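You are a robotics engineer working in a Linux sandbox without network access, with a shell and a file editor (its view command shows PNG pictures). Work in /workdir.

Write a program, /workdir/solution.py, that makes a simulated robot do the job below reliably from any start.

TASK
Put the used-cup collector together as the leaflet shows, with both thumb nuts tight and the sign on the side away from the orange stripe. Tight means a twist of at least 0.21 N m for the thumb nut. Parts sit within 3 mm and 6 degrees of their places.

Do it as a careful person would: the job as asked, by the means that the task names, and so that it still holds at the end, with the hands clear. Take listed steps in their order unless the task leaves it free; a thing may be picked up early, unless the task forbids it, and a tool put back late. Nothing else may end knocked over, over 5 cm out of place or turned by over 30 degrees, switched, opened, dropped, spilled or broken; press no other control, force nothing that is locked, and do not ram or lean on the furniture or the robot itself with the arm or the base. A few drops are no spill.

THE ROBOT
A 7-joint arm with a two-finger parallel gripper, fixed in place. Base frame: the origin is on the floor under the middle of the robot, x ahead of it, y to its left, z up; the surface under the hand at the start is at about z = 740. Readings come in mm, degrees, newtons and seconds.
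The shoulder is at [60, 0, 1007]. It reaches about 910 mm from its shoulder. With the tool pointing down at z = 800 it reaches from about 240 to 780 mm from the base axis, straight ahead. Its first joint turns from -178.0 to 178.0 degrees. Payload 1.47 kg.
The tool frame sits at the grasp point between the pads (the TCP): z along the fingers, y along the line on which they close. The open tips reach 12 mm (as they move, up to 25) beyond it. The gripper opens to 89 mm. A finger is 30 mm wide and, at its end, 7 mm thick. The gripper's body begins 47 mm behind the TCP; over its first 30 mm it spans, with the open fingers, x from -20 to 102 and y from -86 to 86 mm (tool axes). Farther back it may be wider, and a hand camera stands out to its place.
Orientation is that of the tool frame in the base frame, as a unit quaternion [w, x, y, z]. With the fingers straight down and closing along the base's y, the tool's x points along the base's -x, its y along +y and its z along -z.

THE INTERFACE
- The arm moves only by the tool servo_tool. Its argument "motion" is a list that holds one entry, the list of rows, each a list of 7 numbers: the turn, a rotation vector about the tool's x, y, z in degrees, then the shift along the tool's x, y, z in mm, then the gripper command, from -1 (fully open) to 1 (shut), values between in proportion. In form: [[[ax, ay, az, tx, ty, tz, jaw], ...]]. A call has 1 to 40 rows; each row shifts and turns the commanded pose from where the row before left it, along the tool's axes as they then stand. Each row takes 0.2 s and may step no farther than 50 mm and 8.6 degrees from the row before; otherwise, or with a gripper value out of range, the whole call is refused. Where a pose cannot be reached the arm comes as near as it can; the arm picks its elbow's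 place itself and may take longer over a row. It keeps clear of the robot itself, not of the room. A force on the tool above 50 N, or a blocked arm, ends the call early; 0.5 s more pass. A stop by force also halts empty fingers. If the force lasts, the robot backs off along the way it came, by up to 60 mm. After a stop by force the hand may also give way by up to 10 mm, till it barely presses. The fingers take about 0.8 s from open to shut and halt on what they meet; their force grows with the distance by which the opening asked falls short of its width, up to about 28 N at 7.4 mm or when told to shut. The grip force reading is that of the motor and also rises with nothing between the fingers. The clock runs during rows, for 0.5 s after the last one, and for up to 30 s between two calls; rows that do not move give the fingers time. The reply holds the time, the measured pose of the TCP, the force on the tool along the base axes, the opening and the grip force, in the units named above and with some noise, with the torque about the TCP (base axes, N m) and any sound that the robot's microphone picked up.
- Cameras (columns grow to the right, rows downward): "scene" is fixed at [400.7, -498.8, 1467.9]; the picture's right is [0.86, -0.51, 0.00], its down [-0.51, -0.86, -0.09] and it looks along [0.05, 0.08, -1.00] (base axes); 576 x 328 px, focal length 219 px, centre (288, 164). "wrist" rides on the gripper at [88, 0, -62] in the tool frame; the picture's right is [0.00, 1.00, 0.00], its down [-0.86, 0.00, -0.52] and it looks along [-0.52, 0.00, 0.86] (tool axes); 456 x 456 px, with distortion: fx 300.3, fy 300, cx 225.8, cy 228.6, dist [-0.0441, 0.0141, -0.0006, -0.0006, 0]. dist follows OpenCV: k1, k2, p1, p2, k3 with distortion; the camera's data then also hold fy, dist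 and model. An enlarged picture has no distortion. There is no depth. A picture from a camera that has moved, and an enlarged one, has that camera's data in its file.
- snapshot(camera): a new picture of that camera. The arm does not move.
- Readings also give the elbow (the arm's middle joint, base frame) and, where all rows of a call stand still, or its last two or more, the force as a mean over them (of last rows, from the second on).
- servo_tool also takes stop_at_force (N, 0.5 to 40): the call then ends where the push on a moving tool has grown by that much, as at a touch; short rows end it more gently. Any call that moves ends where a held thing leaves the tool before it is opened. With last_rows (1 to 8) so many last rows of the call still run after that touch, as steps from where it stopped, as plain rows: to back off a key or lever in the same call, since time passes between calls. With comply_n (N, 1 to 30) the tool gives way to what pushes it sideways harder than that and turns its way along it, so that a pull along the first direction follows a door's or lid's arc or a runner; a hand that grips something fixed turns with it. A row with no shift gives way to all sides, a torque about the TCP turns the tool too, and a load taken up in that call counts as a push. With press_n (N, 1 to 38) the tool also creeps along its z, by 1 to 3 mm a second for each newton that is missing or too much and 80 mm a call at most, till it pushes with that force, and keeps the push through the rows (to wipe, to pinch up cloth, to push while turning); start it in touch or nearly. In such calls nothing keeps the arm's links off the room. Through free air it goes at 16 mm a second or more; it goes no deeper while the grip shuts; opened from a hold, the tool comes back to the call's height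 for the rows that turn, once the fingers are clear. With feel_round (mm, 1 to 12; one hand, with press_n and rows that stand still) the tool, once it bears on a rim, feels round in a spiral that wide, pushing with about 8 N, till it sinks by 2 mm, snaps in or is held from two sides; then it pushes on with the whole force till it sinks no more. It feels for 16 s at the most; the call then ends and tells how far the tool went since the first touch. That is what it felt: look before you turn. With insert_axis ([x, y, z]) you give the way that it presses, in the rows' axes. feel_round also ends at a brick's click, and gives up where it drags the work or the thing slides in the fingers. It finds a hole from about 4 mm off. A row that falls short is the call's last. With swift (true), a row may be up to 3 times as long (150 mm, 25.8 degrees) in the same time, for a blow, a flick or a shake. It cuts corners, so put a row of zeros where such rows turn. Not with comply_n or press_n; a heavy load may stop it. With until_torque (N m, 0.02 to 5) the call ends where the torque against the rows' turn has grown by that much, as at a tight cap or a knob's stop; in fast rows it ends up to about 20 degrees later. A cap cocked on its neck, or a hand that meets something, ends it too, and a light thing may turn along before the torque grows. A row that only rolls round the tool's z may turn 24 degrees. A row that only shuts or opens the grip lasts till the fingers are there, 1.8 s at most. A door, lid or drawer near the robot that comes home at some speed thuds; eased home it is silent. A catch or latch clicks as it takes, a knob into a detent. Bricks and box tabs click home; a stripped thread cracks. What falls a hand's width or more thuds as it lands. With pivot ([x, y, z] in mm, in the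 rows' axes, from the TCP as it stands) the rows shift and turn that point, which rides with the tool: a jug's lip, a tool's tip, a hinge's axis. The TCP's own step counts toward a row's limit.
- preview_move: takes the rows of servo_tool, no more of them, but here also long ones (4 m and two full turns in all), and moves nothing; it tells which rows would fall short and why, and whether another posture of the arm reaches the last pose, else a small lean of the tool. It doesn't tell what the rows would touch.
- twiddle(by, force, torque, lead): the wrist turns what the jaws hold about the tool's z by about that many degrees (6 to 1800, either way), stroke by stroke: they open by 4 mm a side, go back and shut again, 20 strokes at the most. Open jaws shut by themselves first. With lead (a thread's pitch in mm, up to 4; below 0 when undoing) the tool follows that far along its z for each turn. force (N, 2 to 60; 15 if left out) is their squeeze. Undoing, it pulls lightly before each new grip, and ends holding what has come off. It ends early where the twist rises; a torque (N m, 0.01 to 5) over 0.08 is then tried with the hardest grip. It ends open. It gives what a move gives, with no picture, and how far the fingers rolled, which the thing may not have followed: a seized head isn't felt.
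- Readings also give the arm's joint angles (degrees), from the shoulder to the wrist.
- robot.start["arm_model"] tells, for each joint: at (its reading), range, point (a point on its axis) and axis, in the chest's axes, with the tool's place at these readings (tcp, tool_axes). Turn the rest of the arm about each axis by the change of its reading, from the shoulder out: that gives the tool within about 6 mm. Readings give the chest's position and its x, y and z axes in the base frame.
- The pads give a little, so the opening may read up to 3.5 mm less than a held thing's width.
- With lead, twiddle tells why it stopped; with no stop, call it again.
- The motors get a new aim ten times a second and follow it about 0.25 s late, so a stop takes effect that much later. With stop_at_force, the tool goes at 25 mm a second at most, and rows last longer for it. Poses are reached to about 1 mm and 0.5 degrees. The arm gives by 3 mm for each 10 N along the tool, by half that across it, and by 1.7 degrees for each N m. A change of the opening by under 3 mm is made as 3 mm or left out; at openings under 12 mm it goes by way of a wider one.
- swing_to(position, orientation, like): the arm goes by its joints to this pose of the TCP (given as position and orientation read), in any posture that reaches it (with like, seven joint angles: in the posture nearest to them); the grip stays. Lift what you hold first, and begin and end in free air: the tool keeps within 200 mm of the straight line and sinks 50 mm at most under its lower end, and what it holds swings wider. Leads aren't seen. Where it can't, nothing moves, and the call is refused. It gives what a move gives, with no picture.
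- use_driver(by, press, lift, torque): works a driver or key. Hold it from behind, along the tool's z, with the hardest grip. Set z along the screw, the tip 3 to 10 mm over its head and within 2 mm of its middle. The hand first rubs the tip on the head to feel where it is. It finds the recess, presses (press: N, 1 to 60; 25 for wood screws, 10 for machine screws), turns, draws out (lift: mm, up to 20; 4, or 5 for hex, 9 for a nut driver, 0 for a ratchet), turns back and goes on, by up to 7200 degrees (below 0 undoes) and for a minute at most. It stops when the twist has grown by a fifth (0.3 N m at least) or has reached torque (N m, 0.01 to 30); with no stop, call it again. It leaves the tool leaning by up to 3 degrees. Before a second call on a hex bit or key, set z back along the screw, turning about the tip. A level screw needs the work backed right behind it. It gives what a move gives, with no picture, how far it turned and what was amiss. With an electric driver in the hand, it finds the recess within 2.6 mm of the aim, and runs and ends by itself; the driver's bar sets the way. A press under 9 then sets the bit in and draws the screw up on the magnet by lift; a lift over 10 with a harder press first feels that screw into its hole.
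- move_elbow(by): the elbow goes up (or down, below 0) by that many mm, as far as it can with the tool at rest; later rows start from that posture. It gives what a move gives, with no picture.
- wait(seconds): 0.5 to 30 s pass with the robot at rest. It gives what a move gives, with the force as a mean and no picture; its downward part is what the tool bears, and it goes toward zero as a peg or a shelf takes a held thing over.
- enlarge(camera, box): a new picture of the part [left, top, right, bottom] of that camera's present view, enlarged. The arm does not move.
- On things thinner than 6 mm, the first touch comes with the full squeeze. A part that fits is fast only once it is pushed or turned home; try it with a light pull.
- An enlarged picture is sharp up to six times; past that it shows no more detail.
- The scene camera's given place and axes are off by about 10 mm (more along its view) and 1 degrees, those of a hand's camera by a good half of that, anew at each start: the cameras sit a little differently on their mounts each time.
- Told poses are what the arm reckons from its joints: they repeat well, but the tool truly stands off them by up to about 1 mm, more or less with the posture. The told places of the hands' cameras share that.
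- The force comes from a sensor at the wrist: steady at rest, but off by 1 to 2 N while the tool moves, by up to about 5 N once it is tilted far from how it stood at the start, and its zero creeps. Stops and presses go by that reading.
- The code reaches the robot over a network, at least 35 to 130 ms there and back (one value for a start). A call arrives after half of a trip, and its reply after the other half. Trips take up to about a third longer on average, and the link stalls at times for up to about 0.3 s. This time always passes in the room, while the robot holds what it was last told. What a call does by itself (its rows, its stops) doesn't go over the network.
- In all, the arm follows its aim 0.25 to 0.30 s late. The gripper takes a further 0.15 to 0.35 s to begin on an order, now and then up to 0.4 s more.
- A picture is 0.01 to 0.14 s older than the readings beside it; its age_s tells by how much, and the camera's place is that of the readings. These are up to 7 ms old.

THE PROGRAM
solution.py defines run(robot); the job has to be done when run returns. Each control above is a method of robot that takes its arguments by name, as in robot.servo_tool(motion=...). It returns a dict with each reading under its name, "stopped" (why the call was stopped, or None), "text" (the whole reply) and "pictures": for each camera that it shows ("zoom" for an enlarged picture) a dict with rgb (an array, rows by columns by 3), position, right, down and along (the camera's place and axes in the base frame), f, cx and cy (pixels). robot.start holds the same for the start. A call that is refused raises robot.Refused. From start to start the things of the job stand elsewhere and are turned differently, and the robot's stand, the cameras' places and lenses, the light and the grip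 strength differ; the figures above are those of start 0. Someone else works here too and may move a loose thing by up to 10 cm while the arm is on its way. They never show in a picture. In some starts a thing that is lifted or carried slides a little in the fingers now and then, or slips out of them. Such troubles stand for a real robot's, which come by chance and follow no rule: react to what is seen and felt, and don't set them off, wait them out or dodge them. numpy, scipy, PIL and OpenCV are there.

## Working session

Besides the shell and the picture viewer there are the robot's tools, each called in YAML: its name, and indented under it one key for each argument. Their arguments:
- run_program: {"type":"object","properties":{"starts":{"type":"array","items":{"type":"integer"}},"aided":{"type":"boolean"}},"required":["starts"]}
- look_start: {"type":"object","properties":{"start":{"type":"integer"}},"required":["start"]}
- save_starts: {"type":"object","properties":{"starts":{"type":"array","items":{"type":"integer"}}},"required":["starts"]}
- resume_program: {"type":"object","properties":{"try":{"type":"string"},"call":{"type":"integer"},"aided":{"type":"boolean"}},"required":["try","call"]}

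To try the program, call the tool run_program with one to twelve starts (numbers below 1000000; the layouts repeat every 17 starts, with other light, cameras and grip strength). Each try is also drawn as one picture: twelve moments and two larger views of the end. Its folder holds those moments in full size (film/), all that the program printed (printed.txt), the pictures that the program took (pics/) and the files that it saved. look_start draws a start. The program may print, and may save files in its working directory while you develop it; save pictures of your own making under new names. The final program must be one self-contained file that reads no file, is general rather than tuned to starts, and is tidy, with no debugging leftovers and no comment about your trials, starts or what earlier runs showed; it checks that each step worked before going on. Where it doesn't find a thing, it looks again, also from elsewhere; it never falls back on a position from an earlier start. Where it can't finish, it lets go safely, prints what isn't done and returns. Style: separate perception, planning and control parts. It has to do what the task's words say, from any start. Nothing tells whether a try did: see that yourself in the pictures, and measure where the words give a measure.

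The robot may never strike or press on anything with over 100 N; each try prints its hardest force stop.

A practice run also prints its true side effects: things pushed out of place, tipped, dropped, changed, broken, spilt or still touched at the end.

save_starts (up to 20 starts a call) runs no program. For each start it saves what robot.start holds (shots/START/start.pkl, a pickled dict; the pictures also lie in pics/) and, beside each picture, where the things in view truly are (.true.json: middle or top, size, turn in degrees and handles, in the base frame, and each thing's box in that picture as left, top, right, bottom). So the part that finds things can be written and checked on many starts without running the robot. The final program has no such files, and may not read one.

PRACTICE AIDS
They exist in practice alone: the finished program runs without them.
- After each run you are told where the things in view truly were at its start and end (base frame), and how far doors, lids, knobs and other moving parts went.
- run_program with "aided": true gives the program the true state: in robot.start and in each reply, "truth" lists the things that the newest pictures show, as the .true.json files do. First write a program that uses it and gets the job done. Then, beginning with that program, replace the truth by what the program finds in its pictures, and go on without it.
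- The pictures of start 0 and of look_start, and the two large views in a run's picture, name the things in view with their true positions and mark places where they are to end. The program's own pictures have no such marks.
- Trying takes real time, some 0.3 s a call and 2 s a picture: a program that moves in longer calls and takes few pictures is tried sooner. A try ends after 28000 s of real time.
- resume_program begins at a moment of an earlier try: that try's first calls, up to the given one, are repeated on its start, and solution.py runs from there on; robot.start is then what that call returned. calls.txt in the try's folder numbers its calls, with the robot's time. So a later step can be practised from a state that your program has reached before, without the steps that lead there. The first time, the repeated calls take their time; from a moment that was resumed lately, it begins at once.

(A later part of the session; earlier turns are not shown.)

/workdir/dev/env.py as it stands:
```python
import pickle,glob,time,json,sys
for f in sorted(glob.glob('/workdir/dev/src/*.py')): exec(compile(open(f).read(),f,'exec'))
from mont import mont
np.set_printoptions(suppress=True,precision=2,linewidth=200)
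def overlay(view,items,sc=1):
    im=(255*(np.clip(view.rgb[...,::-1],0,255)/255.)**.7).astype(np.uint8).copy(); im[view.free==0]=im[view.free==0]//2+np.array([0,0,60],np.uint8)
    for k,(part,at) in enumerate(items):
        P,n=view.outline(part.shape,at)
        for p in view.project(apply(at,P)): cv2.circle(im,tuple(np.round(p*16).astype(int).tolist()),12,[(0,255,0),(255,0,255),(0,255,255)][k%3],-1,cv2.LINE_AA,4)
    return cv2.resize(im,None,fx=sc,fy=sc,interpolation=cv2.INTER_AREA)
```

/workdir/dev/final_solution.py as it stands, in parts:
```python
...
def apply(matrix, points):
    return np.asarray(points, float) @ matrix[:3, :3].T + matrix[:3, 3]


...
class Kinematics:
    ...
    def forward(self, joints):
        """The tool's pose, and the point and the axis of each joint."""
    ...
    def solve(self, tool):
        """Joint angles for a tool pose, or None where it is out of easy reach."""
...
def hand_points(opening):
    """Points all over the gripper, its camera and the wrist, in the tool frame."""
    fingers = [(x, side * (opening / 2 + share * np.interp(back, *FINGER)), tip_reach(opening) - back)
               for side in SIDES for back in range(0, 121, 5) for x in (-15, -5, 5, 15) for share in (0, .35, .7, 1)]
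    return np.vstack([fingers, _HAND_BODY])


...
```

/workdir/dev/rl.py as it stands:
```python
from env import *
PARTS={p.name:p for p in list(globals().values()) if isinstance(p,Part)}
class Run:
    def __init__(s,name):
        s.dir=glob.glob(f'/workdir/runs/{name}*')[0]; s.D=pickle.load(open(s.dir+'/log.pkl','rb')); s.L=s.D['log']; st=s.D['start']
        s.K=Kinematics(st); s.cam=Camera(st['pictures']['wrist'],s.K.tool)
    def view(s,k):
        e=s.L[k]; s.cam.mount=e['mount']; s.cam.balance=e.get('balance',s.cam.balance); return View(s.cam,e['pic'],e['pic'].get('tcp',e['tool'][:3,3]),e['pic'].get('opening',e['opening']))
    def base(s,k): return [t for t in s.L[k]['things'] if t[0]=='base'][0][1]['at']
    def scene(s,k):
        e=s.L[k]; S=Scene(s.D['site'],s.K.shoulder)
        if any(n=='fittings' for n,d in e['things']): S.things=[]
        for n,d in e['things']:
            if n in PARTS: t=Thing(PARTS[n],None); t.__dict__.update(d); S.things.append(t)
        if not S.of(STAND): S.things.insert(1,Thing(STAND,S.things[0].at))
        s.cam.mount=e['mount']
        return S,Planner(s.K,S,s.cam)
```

View /tmp/a190.png

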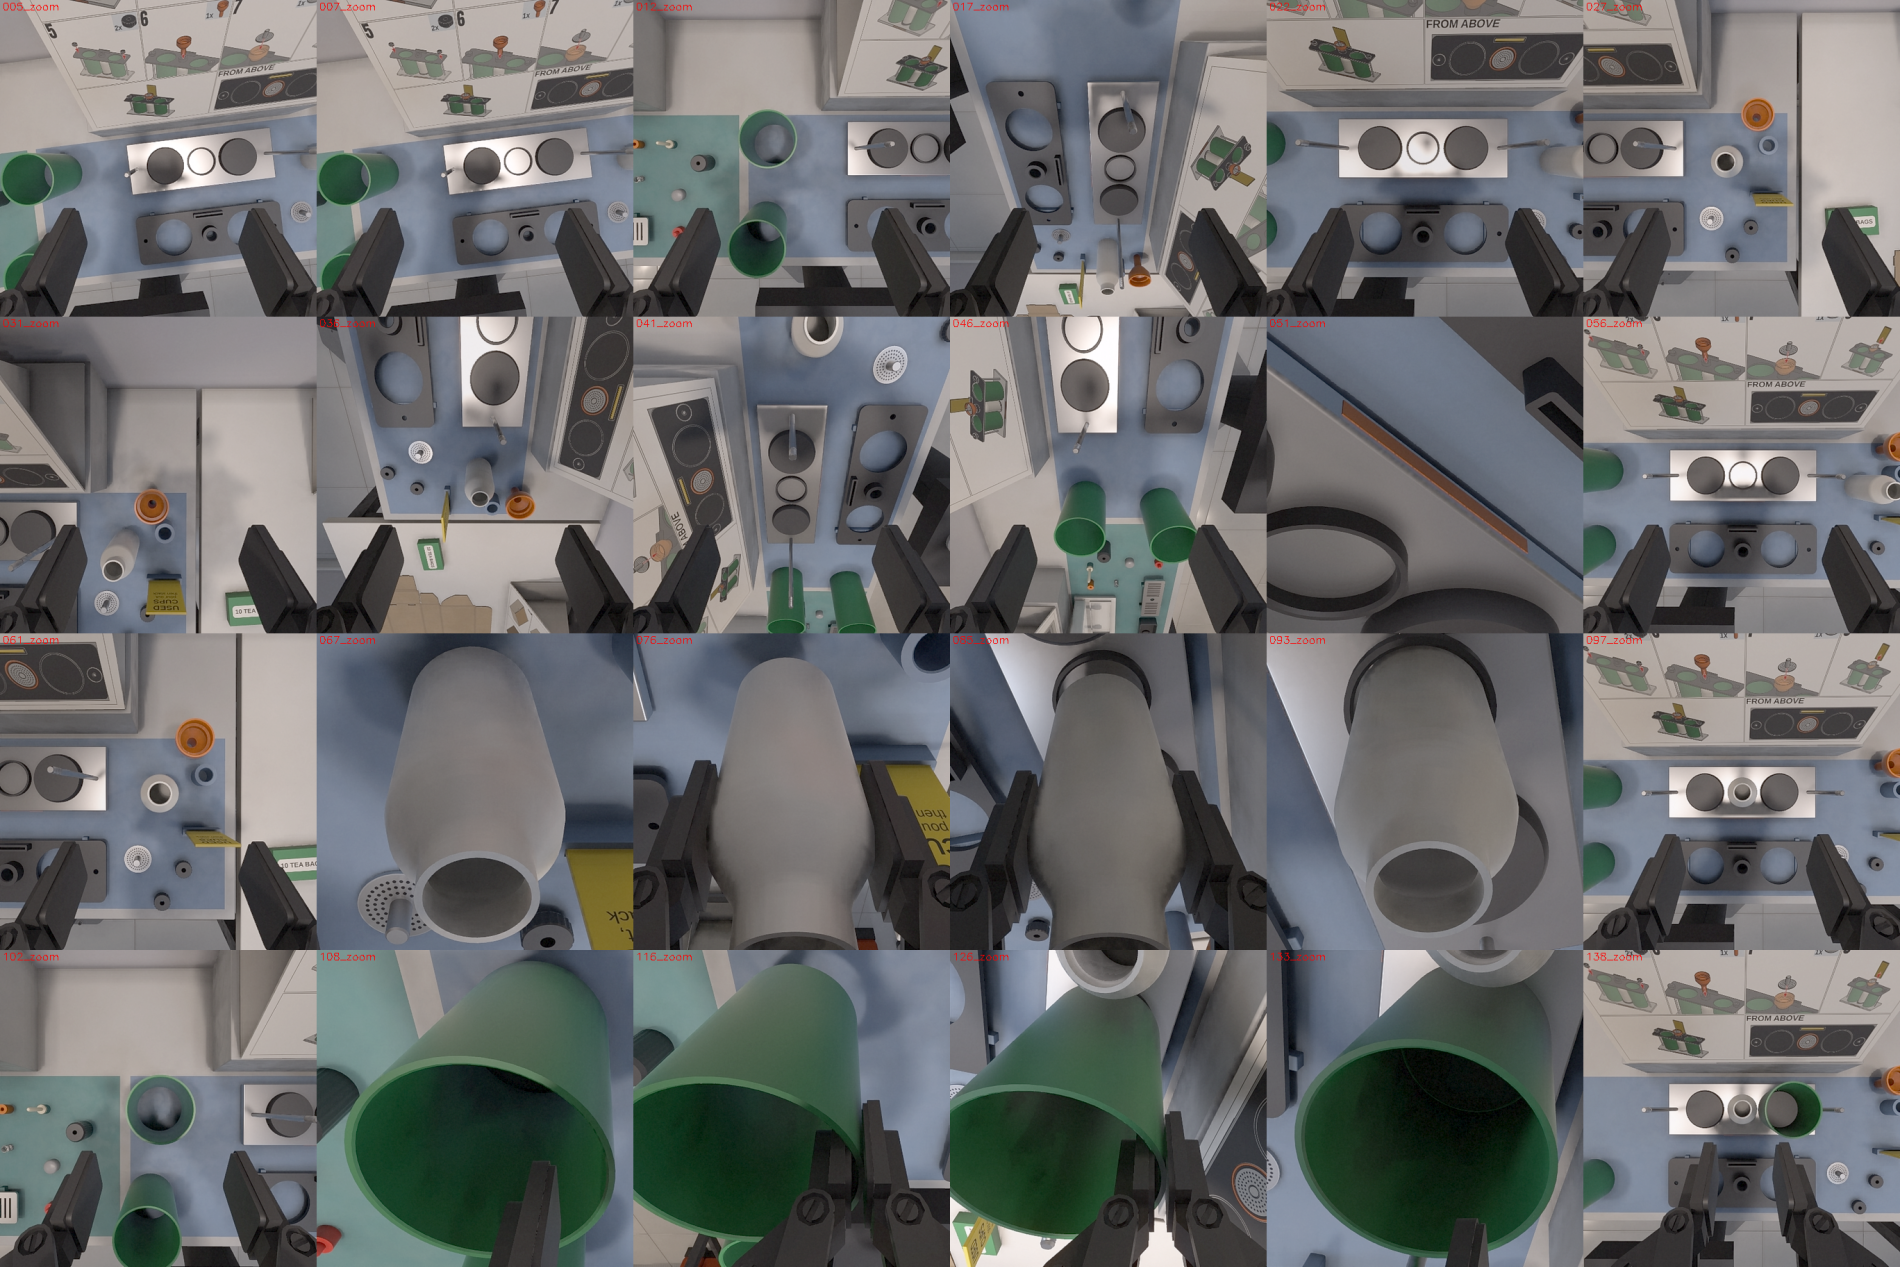

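View /tmp/b190.png

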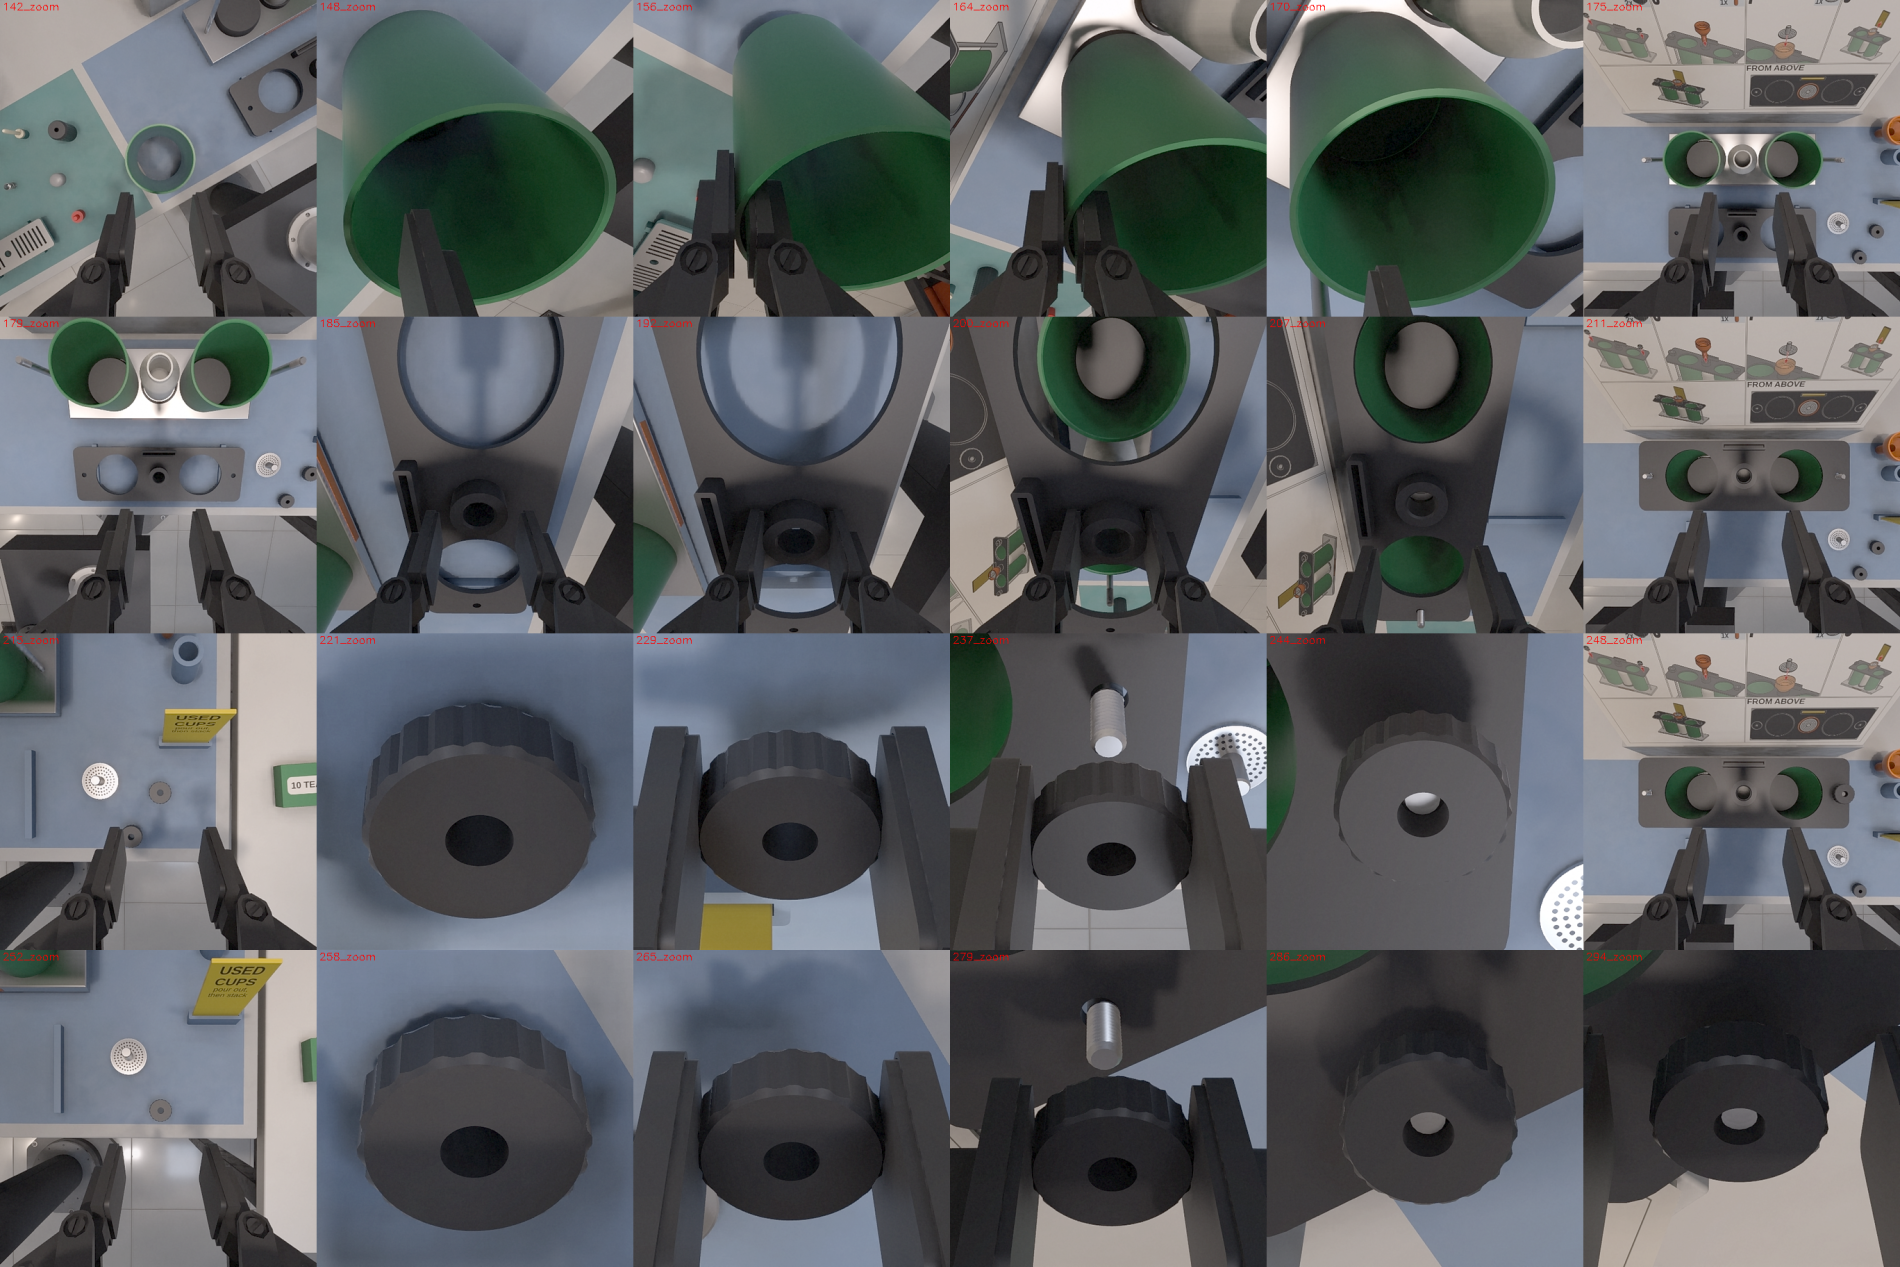

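View /tmp/c190.png

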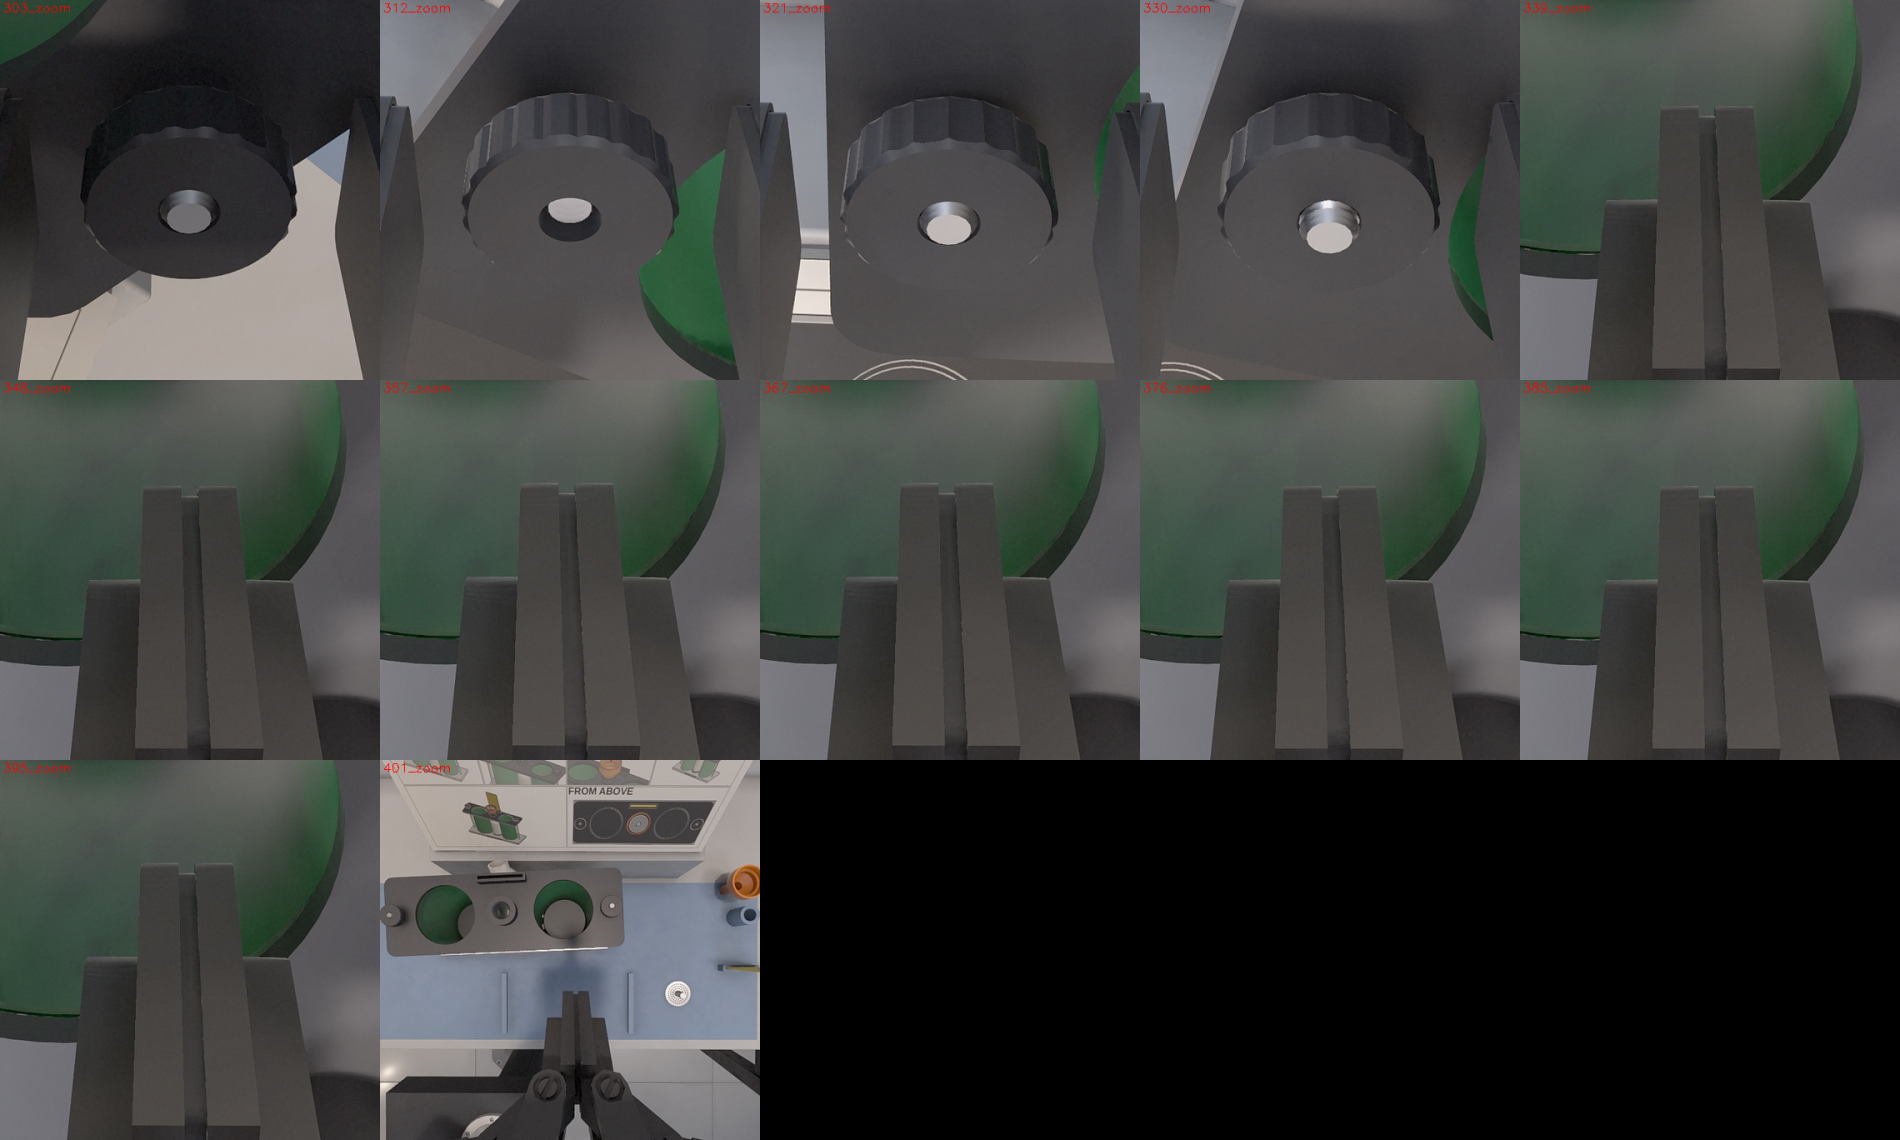

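```bash
cd /workdir; cat > solution.py <<'E'
def run(robot):
    s = robot.start
    print(s["text"][:900])
    r = robot.snapshot(camera="scene")
    r = robot.snapshot(camera="wrist")
    for t in r.get("truth", []): print({k: v for k, v in t.items() if k in ("name", "middle", "turn")})
E
sed -n '/^class Planner/,$p' dev/src/f_planning.py | grep -n "def route" -A62; sed -n '/^class Scene/,/^class Planner/p' dev/src/f_planning.py
```

```text
52:    def route(self, start, joints, goal, points):
53-        """A free way: the pose to go straight to, and the postures to swing through from there.
54-
55-        The last of them leads straight to the goal. None if there is no such way.
56-        """
57-        end = self.kinematics.solve(goal)
58-        if end is None:
59-            return None
60-
61-        def free(posture):
62-            return self.room(posture, points, more=canopy) > margin
63-
64-        def clear(a, b):
65-            return all(map(free, postures_between(a, b)))
66-
67-        exits = self.exits(start, joints, points), self.exits(goal, end, points)
68-        detours = [self.kinematics.solve(pose(apply(self.scene.site, (x, y, z)), tool[:3, :3]))
69-                   for z in (220, 300, 150) for x in (-150, -230) for y in (0, -200, 200) for tool in (start, goal)]
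70-        for margin, canopy in (20, self.scene.canopy()), (25, ()), (10, ()):
71-            outs, ins = ([way for way in ways if free(way[2])] for ways in exits)
72-            for a, b in sorted(itertools.product(outs, ins), key=lambda pair: pair[0][0] + pair[1][0]):
73-                if clear(a[2], b[2]):
74-                    return a[1], [b[2]]
75-            for via in (posture for posture in detours if posture is not None and free(posture)):
76-                a = next((a for a in outs if clear(a[2], via)), None)
77-                b = a and next((b for b in ins if clear(via, b[2])), None)
78-                if b:
79-                    return a[1], [via, b[2]]
80-        return None
81-
82-    def low_route(self, start, joints, goal, points, part, hold):
83-        """Like `route`, for a held part: by short swings, and where it comes to the least harm if it slips out."""
84-        end = self.kinematics.solve(goal)
85-        if end is None:
86-            return None
87-
88-        def underside(tool):
89-            return np.r_[apply(tool @ hold, part.middle)[:2], apply(tool, points)[:, 2].min()]
90-
91-        def distances(place):
92-            return np.linalg.norm((place - ends)[:, :2], axis=1)
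93-
94-        def free(posture):
95-            near_ends = rooms - 2 + .1 * np.linalg.norm(underside(self.kinematics.forward(posture)[0]) - ends, axis=1)
96-            return self.room(posture, points) > min(17, *near_ends)
97-
98-        @functools.cache
99-        def posture_at(i):
100-            """The hand turns on the way, and is through with that before the last stretch."""
101-            gone, left = np.maximum(distances(places[i]) - [20, 110], [0, 1e-3])
102-            tool = self.kinematics.forward(joints + gone / (gone + left) * (end - joints))[0]
103-            posture = (joints, end)[i] if i < 2 else self.kinematics.solve(shifted(tool, places[i] - underside(tool)))
104-            return posture if i < 2 or posture is not None and free(posture) else None
105-
106-        @functools.cache
107-        def leg_free(i, j):
108-            return all(map(free, postures_between(posture_at(i), posture_at(j))))
109-
110-        ends = np.array([underside(start), underside(goal)])
111-        rooms = np.array([self.room(posture, points) for posture in (joints, end)])
112-        spots = [spot for spot in grid(pose(ends[1], self.scene.site[:3, :3]), (-420, 421), (-700, 701), 35)
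113-                 if distances(spot).sum() < distances(ends[0]).sum() + 240]
114-        levels = TABLE + np.array([40, 60, 95, 135, 170, 205, 250])
class Scene:
    """The things of the job, and the room around them that the arm must keep out of.

    `site` lies under the middle of the base, with x pointing away from the robot.
    """

    def __init__(self, site, shoulder):
        self.site, self.things = site, []
        self.place_fittings(site)
        self.unseen = []  # room that is kept clear till it has been looked at
        self.table = (Bulk((3000, 3000), (-100, 0)), site)
        self.robot = (Bulk((240,), (-600, 100)), pose(shoulder))
        self.walls = [(Bulk((100, 3000), (0, 900), (350, 0)), site), (Bulk((220, 400), (0, 370), (190, 670)), site)]
        self.neighbours = [(Bulk((540, 400), (0, 70), (30, 670)), site),  # the low things on the next tables
                           (Bulk((540, 400), (0, 40), (30, -680)), site)]

    def of(self, part):
        return [thing for thing in self.things if thing.part is part]

    def place_fittings(self, at):
        self.things[:3] = Thing(FITTINGS, at), Thing(STAND, at), Thing(LEAFLET, at @ LEAFLET_AT)

    def built(self):
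        """The base, and what is fitted on it."""
        return self.of(BASE) + [thing for thing in self.things if thing.part in KIT and not thing.loose]

    def shift_built(self, shift):
        """Notes that the base has moved with all that is on it."""
        for thing in self.built():
            thing.at = shift @ thing.at
        for thing in self.things:
            thing.seat = None if thing.seat is None else shift @ thing.seat

    def strayed(self, place):
        """Whether a place is on one of the next tables, or at their border."""
        return gap(place[None], self.neighbours) < 25

    def obstacles(self, without=()):
        """All that is in the way of reaching for these things; one that has strayed is reached for by feel."""
        neighbours = [] if any(self.strayed(thing.middle) for thing in without) else self.neighbours
        return self.walls + neighbours + self.unseen + [(piece, thing.at) for thing in self.things
                                                        if thing not in without for piece in thing.part.bulk]

    def canopy(self):
        """The room that the loose things might take if someone moved them."""
        return [(Bulk((thing.part.size + 150,), (TABLE, thing.skin[:, 2].max())), pose(thing.middle * [1, 1, 0]))
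                for thing in self.things if thing.loose]

    def hazard(self, part, places):
        """How bad a fall from these places is: worse from high up, and near an edge, the leaflet or a tube."""
        x, y, height = np.moveaxis(apply(inverse(self.site), places), -1, 0)
        rolls = 1.3 * np.maximum(height, 0) + 15
        hazard = (.2 + height / 200 + 10 * np.exp(-(x + 255) / rolls) + 3 * np.exp((np.abs(y) - 470) / rolls)
                  + 8 * (x > 30) * (np.abs(y) < 260))
        for tube in self.of(TUBE) if part not in (TUBE, PLATE) else ():
            aside = np.linalg.norm((places - tube.middle)[..., :2], axis=-1)
            hazard += 20 * tube.upright * np.clip((80 - aside) / 35, 0, 1)
        return hazard

    def open_table(self, step):
        """Places all over the table where a part may lie."""
        places = grid(np.eye(4), (-260, 290), (-470, 460), step)
        return apply(self.site, places[(places[:, 0] < 78) | (np.abs(places[:, 1]) > 222)])


def gap(points, obstacles, enough=40.):
    """The least distance from the points to the obstacles, counted up to `enough`."""
    middle = (points.min(0) + points.max(0)) / 2
    radius = np.linalg.norm(points - middle, axis=1).max()
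    for bulk, at in obstacles:
        back = inverse(at)
        if bulk.distance(apply(back, middle)) < radius + enough:
            enough = min(enough, bulk.distance(apply(back, points)).min())
    return enough


def backed(tool, distance):
    return shifted(tool, -distance * tool[:3, 2])


def strain(joints):
    """How awkward a posture is: the arm drawn back or folded far, the wrist bent back, or the hand rolled far."""
    return (max(0, -35 - joints[1]) / 2 + max(0, joints[3] - 140) / 5 + 12 * (joints[5] < 0)
            + max(0, abs(joints[6]) - 130) / 10)


def postures_between(a, b):
    """Postures all along the swing from a to b, the coarse steps first."""
    postures = np.linspace(a, b, int(np.abs(b - a) @ [12, 12, 6, 9, 6, 6, 3] / 25) + 3)[1:-1]
    return postures[np.argsort([format(i + 1, "012b")[::-1] for i in range(len(postures))])]


def cheapest_way(count, pairs, costs, place_free, leg_free):
    """The cheapest way from place 0 to place 1 by the legs `pairs`, or None. Only likely ways are checked."""
    costs = costs.copy()
    while True:
        legs = np.isfinite(costs)
        graph = csr_matrix((costs[legs], pairs[legs].T), (count, count))
        onward, way = csgraph.dijkstra(graph, False, 1, return_predecessors=True)[1], [0]
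        while way[-1] > 1 or len(way) == 1:
            way.append(int(onward[way[-1]]))
        if way[-1] < 0:
            return None
        closed = np.isin(pairs, [place for place in way[1:-1] if not place_free(place)]).any(1)
        for leg in () if closed.any() else map(sorted, zip(way, way[1:])):
            closed |= not leg_free(*leg) and (pairs == leg).all(1)
        if not closed.any():
            return way
        costs[closed] = np.inf


def spins(part):
    """The turns that leave a part looking the same."""
    ends = [np.eye(4), end_for_end(part)] if part is TUBE else [np.eye(4)]
    return [end @ pose(rotation=turn(Z, angle)) for end in ends for angle in range(0, 360, part.symmetry or 15)]


class Planner:
```

resume_program:
  try: "049_start190"
  call: 292
  aided: true

```text
start 190: the program ran to its end; ended at 708 s after 2 calls; force stops 0; side effects: none; picture: runs/050_start190/film.png
truly, at the start (base frame, mm): drain bottle middle [485.0, -409.0, 800.0], turned -89.0 degrees; top plate middle [345.0, -150.0, 761.0], turned -90.0 degrees; cup tube middle [348.0, 191.0, 805.0], turned -2.0 degrees; cup tube middle [520.0, 173.0, 805.0], turned 160.0 degrees; drain funnel middle [568.0, -462.0, 775.0], turned 166.0 degrees; strainer middle [363.0, -370.0, 752.0], turned -82.0 degrees; cup sign middle [417.0, -485.0, 795.0], turned -90.0 degrees; thumb nut middle [289.0, -414.0, 747.0], turned 53.0 degrees; thumb nut middle [348.0, -452.0, 747.0], turned -136.0 degrees; cup collector leaflet middle [691.0, -152.0, 973.0], turned -90.0 degrees; cup collector base middle [510.0, -150.0, 824.0], turned -90.0 degrees
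truly, at the end (base frame, mm): drain bottle middle [510.0, -150.0, 814.0], turned -15.0 degrees; top plate middle [509.0, -151.0, 895.0], turned -90.0 degrees; cup tube middle [510.0, -68.0, 819.0], turned -2.0 degrees; cup tube middle [508.0, -232.0, 819.0], turned -96.0 degrees; drain funnel middle [568.0, -462.0, 775.0], turned 166.0 degrees; strainer middle [363.0, -370.0, 752.0], turned -82.0 degrees; cup sign middle [417.0, -485.0, 795.0], turned -90.0 degrees; thumb nut middle [510.0, -3.0, 899.0], turned 47.0 degrees; thumb nut middle [508.0, -297.0, 897.0], turned 1.0 degrees; cup collector leaflet middle [691.0, -152.0, 973.0], turned -90.0 degrees; cup collector base middle [509.0, -150.0, 824.0], turned -90.0 degrees
truly, parts that move: brown tea-break box left inner wall turns from 90 (shut) to 0 (open) degrees: 0 at the start, 0 to 0 on the way, 0 at the end; brown tea-break box left outer wall turns from 90 (shut) to 0 (open) degrees: -0 at the start, -0 to -0 on the way, -0 at the end; brown tea-break box left back ear turns from 90 (shut) to 0 (open) degrees: 0 at the start, 0 to 0 on the way, 0 at the end; brown tea-break box left lid wing turns from 90 (shut) to 0 (open) degrees: 0 at the start, 0 to 0 on the way, 0 at the end
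time_s: 707.6
position: [507.4, -296.5, 998.9]
orientation: [-0.001, -0.149, 0.989, -0.004]
force: [-0.2, 0.4, 0.4]
ft_torque: [-0.05, -0.03, -0.01]
grip_width: 44.5
finger_force: 0.0
joint angles: [27.6, 58.4, -98.9, 92.7, 57.5, 95.8, 93.3]
elbow: [300.9, 68.0, 1168.0]
joints allow a turn about the tool's z of: [80.0, -290.0]
chest position: [0.1, 0.2, 1006.9]
chest axes: [[1.0, 0.0, 0.0], [0.0, 1.0, 0.0], [0.0, 0.0, 1.0]]
{'name': 'drain bottle'}
{'name': 'top plate'}
{'name': 'cup tube'}
{'name': 'cup tube'}
{'name': 'drain funnel'}
{'name': 'strainer'}
{'name': 'cup sign'}
{'name': 'thumb nut'}
{'name': 'thumb nut'}
{'name': 'cup collector leaflet'}
{'name': 'cup collector base'}
```

```bash
cd /workdir; cat solution.py; md5sum dev/final_solution.py; sed -n '/^class Planner/,/def route/p' dev/src/f_planning.py; cat dev/src/e_kinematics.py; sed -n 1,88p dev/src/g_control.py
```

```text
def run(robot):
    s = robot.start
    print(s["text"][:900])
    r = robot.snapshot(camera="scene")
    r = robot.snapshot(camera="wrist")
    for t in r.get("truth", []): print({k: v for k, v in t.items() if k in ("name", "middle", "turn")})
9e5832d34f88e70abab72db1a561bc63  dev/final_solution.py
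class Planner:
    """Chooses tool poses and paths that the arm can reach and that touch nothing."""
    LINK_RADIUS = 58

    def __init__(self, kinematics, scene, camera):
        self.kinematics, self.scene, self.camera = kinematics, scene, camera

    def room(self, joints, points, without=(), table=True, more=()):
        """How far the arm, and these points that ride on the tool, are from everything."""
        tool, centres, _ = self.kinematics.forward(joints)
        obstacles = self.scene.obstacles(without) + [self.scene.table] * table + list(more)
        links = np.vstack([np.linspace(a, b, 8) for a, b in zip(centres[3:6], centres[4:7])])
        return min(gap(apply(tool, points), obstacles + [self.scene.robot]),
                   gap(links, obstacles + [self.scene.table], 40 + self.LINK_RADIUS) - self.LINK_RADIUS)

    def free(self, tool, points, margin, most_strain=np.inf):
        """Whether the arm gets there with this margin."""
        joints = self.kinematics.solve(tool)
        return joints is not None and strain(joints) < most_strain and self.room(joints, points) > margin

    def viewpoint(self, target, distance, facing, lean, points, blockers):
        """A free tool pose that shows the target from about this distance and side, past the things `blockers`."""
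        options = itertools.product(range(-180, 180, 30), (0, -15, 15, -30, 30), (1, .8, 1.2, .6))
        for aside, tilt, share in sorted(options, key=lambda o: abs(o[0]) / 3 + abs(o[1]) + 70 * abs(o[2] - 1)):
            tool = hand((0, 0, 0), facing + aside, lean + tilt)
            tool = shifted(tool, target - apply(tool @ self.camera.on_tool, share * distance * Z))
            eye = (tool @ self.camera.on_tool)[:3, 3]
            if not hidden(target[None], eye, blockers)[0] and self.free(tool, points, 30, 3.5):
                return tool
        return None

    def way_out(self, tool, distance, points):
        """The farthest pose, up to this distance behind the tool, that the hand can freely back to."""
        steps = np.arange(20, distance + 1, 5)
        free = itertools.takewhile(lambda back: self.free(backed(tool, back), points, 1), steps[2:])
        return backed(tool, max([min(distance, 25), *free]))

    def exits(self, tool, joints, points):
        """(distance, tool pose, posture) for the places that a free straight move leads to."""
        found, least = [(0, tool, joints)], min(self.room(joints, points) - 1, 6)
        inward = unit((self.kinematics.shoulder - tool[:3, 3]) * [1, 1, 0])
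        for way in Z, unit(Z + .5 * inward), unit(Z - .5 * inward), -tool[:3, 2]:
            for distance in range(20, 321, 20):
                moved = shifted(tool, distance * way)
                posture = self.kinematics.solve(moved)
                if posture is None or self.room(posture, points) < least:
                    break
                if distance % 40 == 0 and not any(np.allclose(moved, other[1], atol=5) for other in found):
                    found.append((distance + 20 * (way is not Z), moved, posture))
        return found

    def route(self, start, joints, goal, points):
# ============================================================================
# Planning
# ============================================================================

def hand(position, facing, lean=0.):
    """A tool pose with the fingers down and the camera looking towards `facing`.

    A positive lean swings the fingertips towards the camera's side.
    """
    return pose(position, turn(Z, facing) @ turn(Y, lean) @ np.diag([-1., 1, -1]))


class Kinematics:
    """The arm's postures with the elbow straight up."""
    FREE = [0, 1, 3, 4, 5, 6]

    def __init__(self, start):
        model = start["arm_model"]
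        chest = pose(start["chest position"], np.transpose(start["chest axes"]))
        self.rest, limits = np.array(model["at"]), np.array(model["range"])
        self.lowest = np.maximum(limits[:, 0] + 10, [-180, -50, -180, 36, -120, -60, -180])
        self.highest = np.minimum(limits[:, 1] - [10, 10, 10, 3, 10, 10, 10], [180, 180, 180, 180, 120, 180, 180])
        self.points = apply(chest, model["point"])
        self.axes = unit(np.array(model["axis"]) @ chest[:3, :3].T)
        self.tool = chest @ pose(model["tcp"], Rotation.from_matrix(np.transpose(model["tool_axes"])).as_matrix())
        self.shoulder = self.points[0]

    def forward(self, joints):
        """The tool's pose, and the point and the axis of each joint."""
        turns = Rotation.from_rotvec(self.axes * (joints - self.rest)[:, None], degrees=True).as_matrix()
        moved, points, axes = np.eye(4), [], []
        for point, axis, rotation in zip(self.points, self.axes, turns):
            points.append(apply(moved, point))
            axes.append(moved[:3, :3] @ axis)
            moved = moved @ pose(point - rotation @ point, rotation)
        return moved @ self.tool, np.array(points), np.array(axes)

    def solve(self, tool):
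        """Joint angles for a tool pose, or None where it is out of easy reach."""
        bearing = heading(tool[:3, 3] - 250 * tool[:3, 2] - self.shoulder)
        level = turn_between(tool[:3, 2], -Z) @ tool[:3, 0]
        joints = np.array([bearing, 10, 0, 100, 0, 70, wrap(bearing - heading(level))])
        for _ in range(30):
            reached, points, axes = self.forward(joints)
            miss = np.r_[tool[:3, 3] - reached[:3, 3], 3.5 * turn_vector(tool[:3, :3] @ reached[:3, :3].T)]
            if np.abs(miss).max() < .3:
                joints[6] = wrap(joints[6])
                within = ((joints > self.lowest) & (joints < self.highest)).all()
                return joints if within and abs(joints[5]) > 12 else None  # a straight wrist moves badly
            effect = np.c_[np.radians(np.cross(axes, reached[:3, 3] - points)), 3.5 * axes][self.FREE].T
            step = np.linalg.solve(effect.T @ effect + .02 * np.eye(6), effect.T @ miss)
            joints[self.FREE] += step * min(1, 25 / np.abs(step).max())
        return None


# ============================================================================
# Control
# ============================================================================

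class Trouble(Exception):
    """Something did not go as planned; the step is tried again."""


class Setback(Exception):
    """An earlier step has come undone."""


class Arm:
    """Moves the tool and the fingers, and keeps the latest readings."""
    WIDEST = 88.9

    def __init__(self, robot, kinematics):
        self.robot, self.kinematics, self.jaw = robot, kinematics, -1.
        self._read(robot.start)
        self.aim = self.tool  # the commanded pose, from which the rows of servo_tool count

    def _read(self, reply):
        w, x, y, z = reply["orientation"]
        self.tool = pose(reply["position"], Rotation.from_quat([x, y, z, w]).as_matrix())
        self.joints, self.opening = np.array(reply["joint angles"]), reply["grip_width"]
        self.stopped = reply.get("stopped")

    def _servo(self, rows, **options):
        try:
            self._read(self.robot.servo_tool(motion=[[[*map(float, row), self.jaw] for row in rows]], **options))
        except self.robot.Refused as refusal:
            raise Trouble(f"a move was refused ({refusal})") from refusal

    def picture(self, box):
        return self.robot.enlarge(camera="wrist", box=box)["pictures"]["zoom"]

    def rest(self, seconds=.5):
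        self._read(self.robot.wait(seconds=seconds))

    def follow(self, path, **options):
        """Goes through these poses, which lie close together; False if it was stopped on the way."""
        for first in range(0, len(path), 40):
            poses = [self.aim] + path[first:first + 40]
            self._servo([np.roll(twist_of(inverse(a) @ b), 3) for a, b in zip(poses, poses[1:])], **options)
            self.aim = poses[-1]
            if self.stopped:
                self.aim = self.tool
                if "on the row's line" in self.stopped:
                    line = [between(a, b, share) for a, b in zip(poses, poses[1:]) for share in np.linspace(0, 1, 21)]
                    self.aim = min(line, key=lambda at: np.linalg.norm((at - self.tool)[:3, 3]))
                return False
        return True

    def move(self, goal, step=25., **options):
        """Goes straight to the goal; False if it was stopped on the way."""
        way = twist_of(inverse(self.aim) @ goal)
        count = int(np.ceil(max(np.linalg.norm(way[:3]) / step, np.linalg.norm(way[3:]) / 6, 1)))
        return self.follow([between(self.aim, goal, (i + 1) / count) for i in range(count)], **options)

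    def feel(self, goal, force=5):
        """Goes slowly to the goal; False if it touched something first."""
        return self.move(goal, 4, stop_at_force=force)

    def swing(self, joints):
        """Goes by the joints to this posture; False if it was stopped on the way."""
        tool = self.kinematics.forward(joints)[0]
        x, y, z, w = Rotation.from_matrix(tool[:3, :3]).as_quat().tolist()
        try:
            self._read(self.robot.swing_to(position=tool[:3, 3].tolist(), orientation=[w, x, y, z],
                                           like=joints.tolist()))
        except self.robot.Refused:
            count = int(np.abs(joints - self.joints) @ [15, 15, 10, 10, 8, 8, 6] / 35) + 2
            path = [self.kinematics.forward(posture)[0] for posture in np.linspace(self.joints, joints, count)]
            return self.move(path[0]) and self.follow(path[1:])
        self.aim = self.tool if self.stopped else tool
        return not self.stopped

    def set_fingers(self, opening):
        self.jaw = float(np.clip(1 - 2 * opening / self.WIDEST, -1, 1))
        self._servo(np.zeros((2, 6)))

    def search_hole(self, direction, radius, force):
        """Presses the held part along `direction` and lets it feel round for the way in."""
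        self._servo(np.zeros((2, 6)), press_n=force, feel_round=radius,
                    insert_axis=(self.aim[:3, :3].T @ direction).tolist())
        self.aim = self.tool

    def twiddle(self, by, **options):
```

resume_program:
  try: "049_start190"
  call: 293
  aided: true

```text
start 190: the program ran to its end; ended at 711 s after 2 calls; force stops 0; side effects: none; picture: runs/051_start190/film.png
truly, at the start (base frame, mm): drain bottle middle [485.0, -409.0, 800.0], turned -89.0 degrees; top plate middle [345.0, -150.0, 761.0], turned -90.0 degrees; cup tube middle [348.0, 191.0, 805.0], turned -2.0 degrees; cup tube middle [520.0, 173.0, 805.0], turned 160.0 degrees; drain funnel middle [568.0, -462.0, 775.0], turned 166.0 degrees; strainer middle [363.0, -370.0, 752.0], turned -82.0 degrees; cup sign middle [417.0, -485.0, 795.0], turned -90.0 degrees; thumb nut middle [289.0, -414.0, 747.0], turned 53.0 degrees; thumb nut middle [348.0, -452.0, 747.0], turned -136.0 degrees; cup collector leaflet middle [691.0, -152.0, 973.0], turned -90.0 degrees; cup collector base middle [510.0, -150.0, 824.0], turned -90.0 degrees
truly, at the end (base frame, mm): drain bottle middle [531.0, -80.0, 796.0], turned -20.0 degrees; top plate middle [504.0, -80.0, 896.0], turned -89.0 degrees; cup tube middle [503.0, 3.0, 819.0], turned -2.0 degrees; cup tube middle [505.0, -160.0, 819.0], turned -95.0 degrees; drain funnel middle [568.0, -462.0, 775.0], turned 166.0 degrees; strainer middle [363.0, -370.0, 752.0], turned -82.0 degrees; cup sign middle [417.0, -485.0, 795.0], turned -90.0 degrees; thumb nut middle [501.0, 68.0, 899.0], turned 51.0 degrees; thumb nut middle [506.0, -226.0, 897.0], turned 4.0 degrees; cup collector base middle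 [504.0, -79.0, 824.0], turned -89.0 degrees; cup collector leaflet middle [702.0, -153.0, 973.0], turned -90.0 degrees; tap bonnet middle [480.0, 320.0, 763.0], turned -90.0 degrees; tap plunger middle [520.0, 395.0, 768.0], turned -90.0 degrees; grey tap button middle [410.0, 380.0, 748.0], turned -90.0 degrees
time_s: 711.4
position: [510.8, -2.1, 959.9]
orientation: [0.001, 0.864, 0.503, -0.001]
force: [0.1, 0.1, -0.2]
ft_torque: [-0.04, 0.02, -0.02]
grip_width: 46.8
finger_force: 0.0
joint angles: [12.1, -3.1, -12.1, 121.6, -0.9, 61.5, -60.0]
elbow: [96.9, -3.0, 1302.0]
chest position: [0.1, 0.2, 1006.9]
chest axes: [[1.0, 0.0001, 0.0], [-0.0001, 1.0, 0.0], [0.0, 0.0, 1.0]]
{'name': 'drain bottle'}
{'name': 'top plate'}
{'name': 'cup tube'}
{'name': 'cup tube'}
{'name': 'drain funnel'}
{'name': 'strainer'}
{'name': 'cup sign'}
{'name': 'thumb nut'}
{'name': 'thumb nut'}
{'name': 'cup collector base'}
{'name': 'cup collector leaflet'}
{'name': 'tap bonnet'}
{'name': 'tap plunger'}
{'name': 'grey tap button'}
```

```bash
cd /workdir; cat > solution.py <<'E'
def run(robot):
    def show(r): print(r["time_s"], r["position"], r["joint angles"], r["elbow"], r.get("stopped"), r["text"][:160].replace("\n", " | "))
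    show(robot.start)
    for by in (300, 300, 100):
        try: show(robot.move_elbow(by=by))
        except robot.Refused as e: print("refused", e)
E
cd dev; python - <<'E'
from rl import *
R=Run('046_start168'); K=R.K
a=np.array([27.6, 58.4, -98.9, 92.7, 57.5, 95.8, 93.3]); b=np.array([12.1, -3.1, -12.1, 121.6, -0.9, 61.5, -60.0])
for j in np.linspace(a,b,11):
    t=K.forward(j)[0]; p=apply(t,hand_points(46))
    print(t[:3,3].round(),'lowest hand point',p[p[:,2].argmin()].round(),'max x',p[:,0].max().round())
print('planned start',K.solve(K.forward(a)[0]))
E
```

```text
[ 507. -297.  999.] lowest hand point [ 512. -264.  975.] max x 560.0
[ 490. -293.  961.] lowest hand point [ 493. -324.  935.] max x 558.0
[ 480. -277.  929.] lowest hand point [ 491. -303.  900.] max x 558.0
[ 474. -253.  904.] lowest hand point [ 494. -270.  873.] max x 557.0
[ 474. -223.  887.] lowest hand point [ 500. -229.  856.] max x 568.0
[ 477. -189.  879.] lowest hand point [ 505. -182.  850.] max x 579.0
[ 483. -153.  880.] lowest hand point [ 469. -179.  852.] max x 605.0
[ 491. -115.  889.] lowest hand point [ 491. -143.  859.] max x 625.0
[499. -78. 906.] lowest hand point [ 514. -101.  876.] max x 629.0
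[506. -40. 930.] lowest hand point [533. -54. 903.] max x 617.0
[510.  -2. 960.] lowest hand point [492.  26. 936.] max x 588.0
planned start [-33.4   11.73   0.    97.22  -0.48  70.94 129.49]
```

resume_program:
  try: "049_start190"
  call: 290

```text
start 190: the program ran to its end; ended at 709 s after 3 calls; force stops 0; side effects: none; picture: runs/052_start190/film.png
truly, at the start (base frame, mm): drain bottle middle [485.0, -409.0, 800.0], turned -89.0 degrees; top plate middle [345.0, -150.0, 761.0], turned -90.0 degrees; cup tube middle [348.0, 191.0, 805.0], turned -2.0 degrees; cup tube middle [520.0, 173.0, 805.0], turned 160.0 degrees; drain funnel middle [568.0, -462.0, 775.0], turned 166.0 degrees; strainer middle [363.0, -370.0, 752.0], turned -82.0 degrees; cup sign middle [417.0, -485.0, 795.0], turned -90.0 degrees; thumb nut middle [289.0, -414.0, 747.0], turned 53.0 degrees; thumb nut middle [348.0, -452.0, 747.0], turned -136.0 degrees; cup collector leaflet middle [691.0, -152.0, 973.0], turned -90.0 degrees; cup collector base middle [510.0, -150.0, 824.0], turned -90.0 degrees
truly, at the end (base frame, mm): drain bottle middle [510.0, -150.0, 814.0], turned -15.0 degrees; top plate middle [509.0, -151.0, 895.0], turned -90.0 degrees; cup tube middle [510.0, -68.0, 819.0], turned -2.0 degrees; cup tube middle [508.0, -232.0, 819.0], turned -96.0 degrees; drain funnel middle [568.0, -462.0, 775.0], turned 166.0 degrees; strainer middle [363.0, -370.0, 752.0], turned -82.0 degrees; cup sign middle [417.0, -485.0, 795.0], turned -90.0 degrees; thumb nut middle [510.0, -3.0, 899.0], turned 47.0 degrees; thumb nut middle [508.0, -297.0, 897.0], turned 1.0 degrees; cup collector leaflet middle [691.0, -152.0, 973.0], turned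 -90.0 degrees; cup collector base middle [509.0, -150.0, 824.0], turned -90.0 degrees; green tea pack middle [360.0, -660.0, 749.0], turned -86.0 degrees
truly, parts that move: brown tea-break box left inner wall turns from 90 (shut) to 0 (open) degrees: 0 at the start, 0 to 0 on the way, 0 at the end; brown tea-break box left outer wall turns from 90 (shut) to 0 (open) degrees: -0 at the start, -0 to -0 on the way, -0 at the end; brown tea-break box left back ear turns from 90 (shut) to 0 (open) degrees: 0 at the start, 0 to 0 on the way, 0 at the end; brown tea-break box left lid wing turns from 90 (shut) to 0 (open) degrees: 0 at the start, 0 to 0 on the way, 0 at the end
705.0 [507.7, -296.8, 958.9] [28.9, 60.5, -96.2, 97.4, 59.7, 91.3, 92.2] [305.9, 76.0, 1156.0] None time_s: 705.0 | position: [507.7, -296.8, 958.9] | orientation: [-0.001, -0.149, 0.989, -0.004] | force: [-0.5, 0.0, 0.1] | ft_torque: [-0.01, -0.07, -0.01] | grip_width:
706.8 [507.4, -297.4, 958.2] [-6.2, 15.0, -30.4, 101.9, 7.8, 65.1, 123.8] [176.0, -38.8, 1277.9] None time_s: 706.8 | position: [507.4, -297.4, 958.2] | orientation: [-0.002, -0.149, 0.989, -0.004] | force: [-0.2, 0.0, -0.3] | ft_torque: [-0.02, -0.03, -0.01] | grip_width
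707.7 [507.7, -297.2, 958.4] [-6.1, 15.1, -30.6, 101.7, 8.0, 65.3, 123.7] [177.1, -39.0, 1277.9] None time_s: 707.7 | position: [507.7, -297.2, 958.4] | orientation: [-0.001, -0.15, 0.989, -0.003] | force: [-0.4, -0.1, -0.3] | ft_torque: [0.0, -0.05, -0.01] | grip_width: 
708.5 [507.7, -297.2, 958.4] [-6.0, 15.1, -30.6, 101.8, 8.0, 65.3, 123.7] [177.1, -39.0, 1277.9] None time_s: 708.5 | position: [507.7, -297.2, 958.4] | orientation: [-0.001, -0.15, 0.989, -0.003] | force: [-0.2, 0.1, -0.3] | ft_torque: [-0.03, -0.02, -0.01] | grip_width:
```

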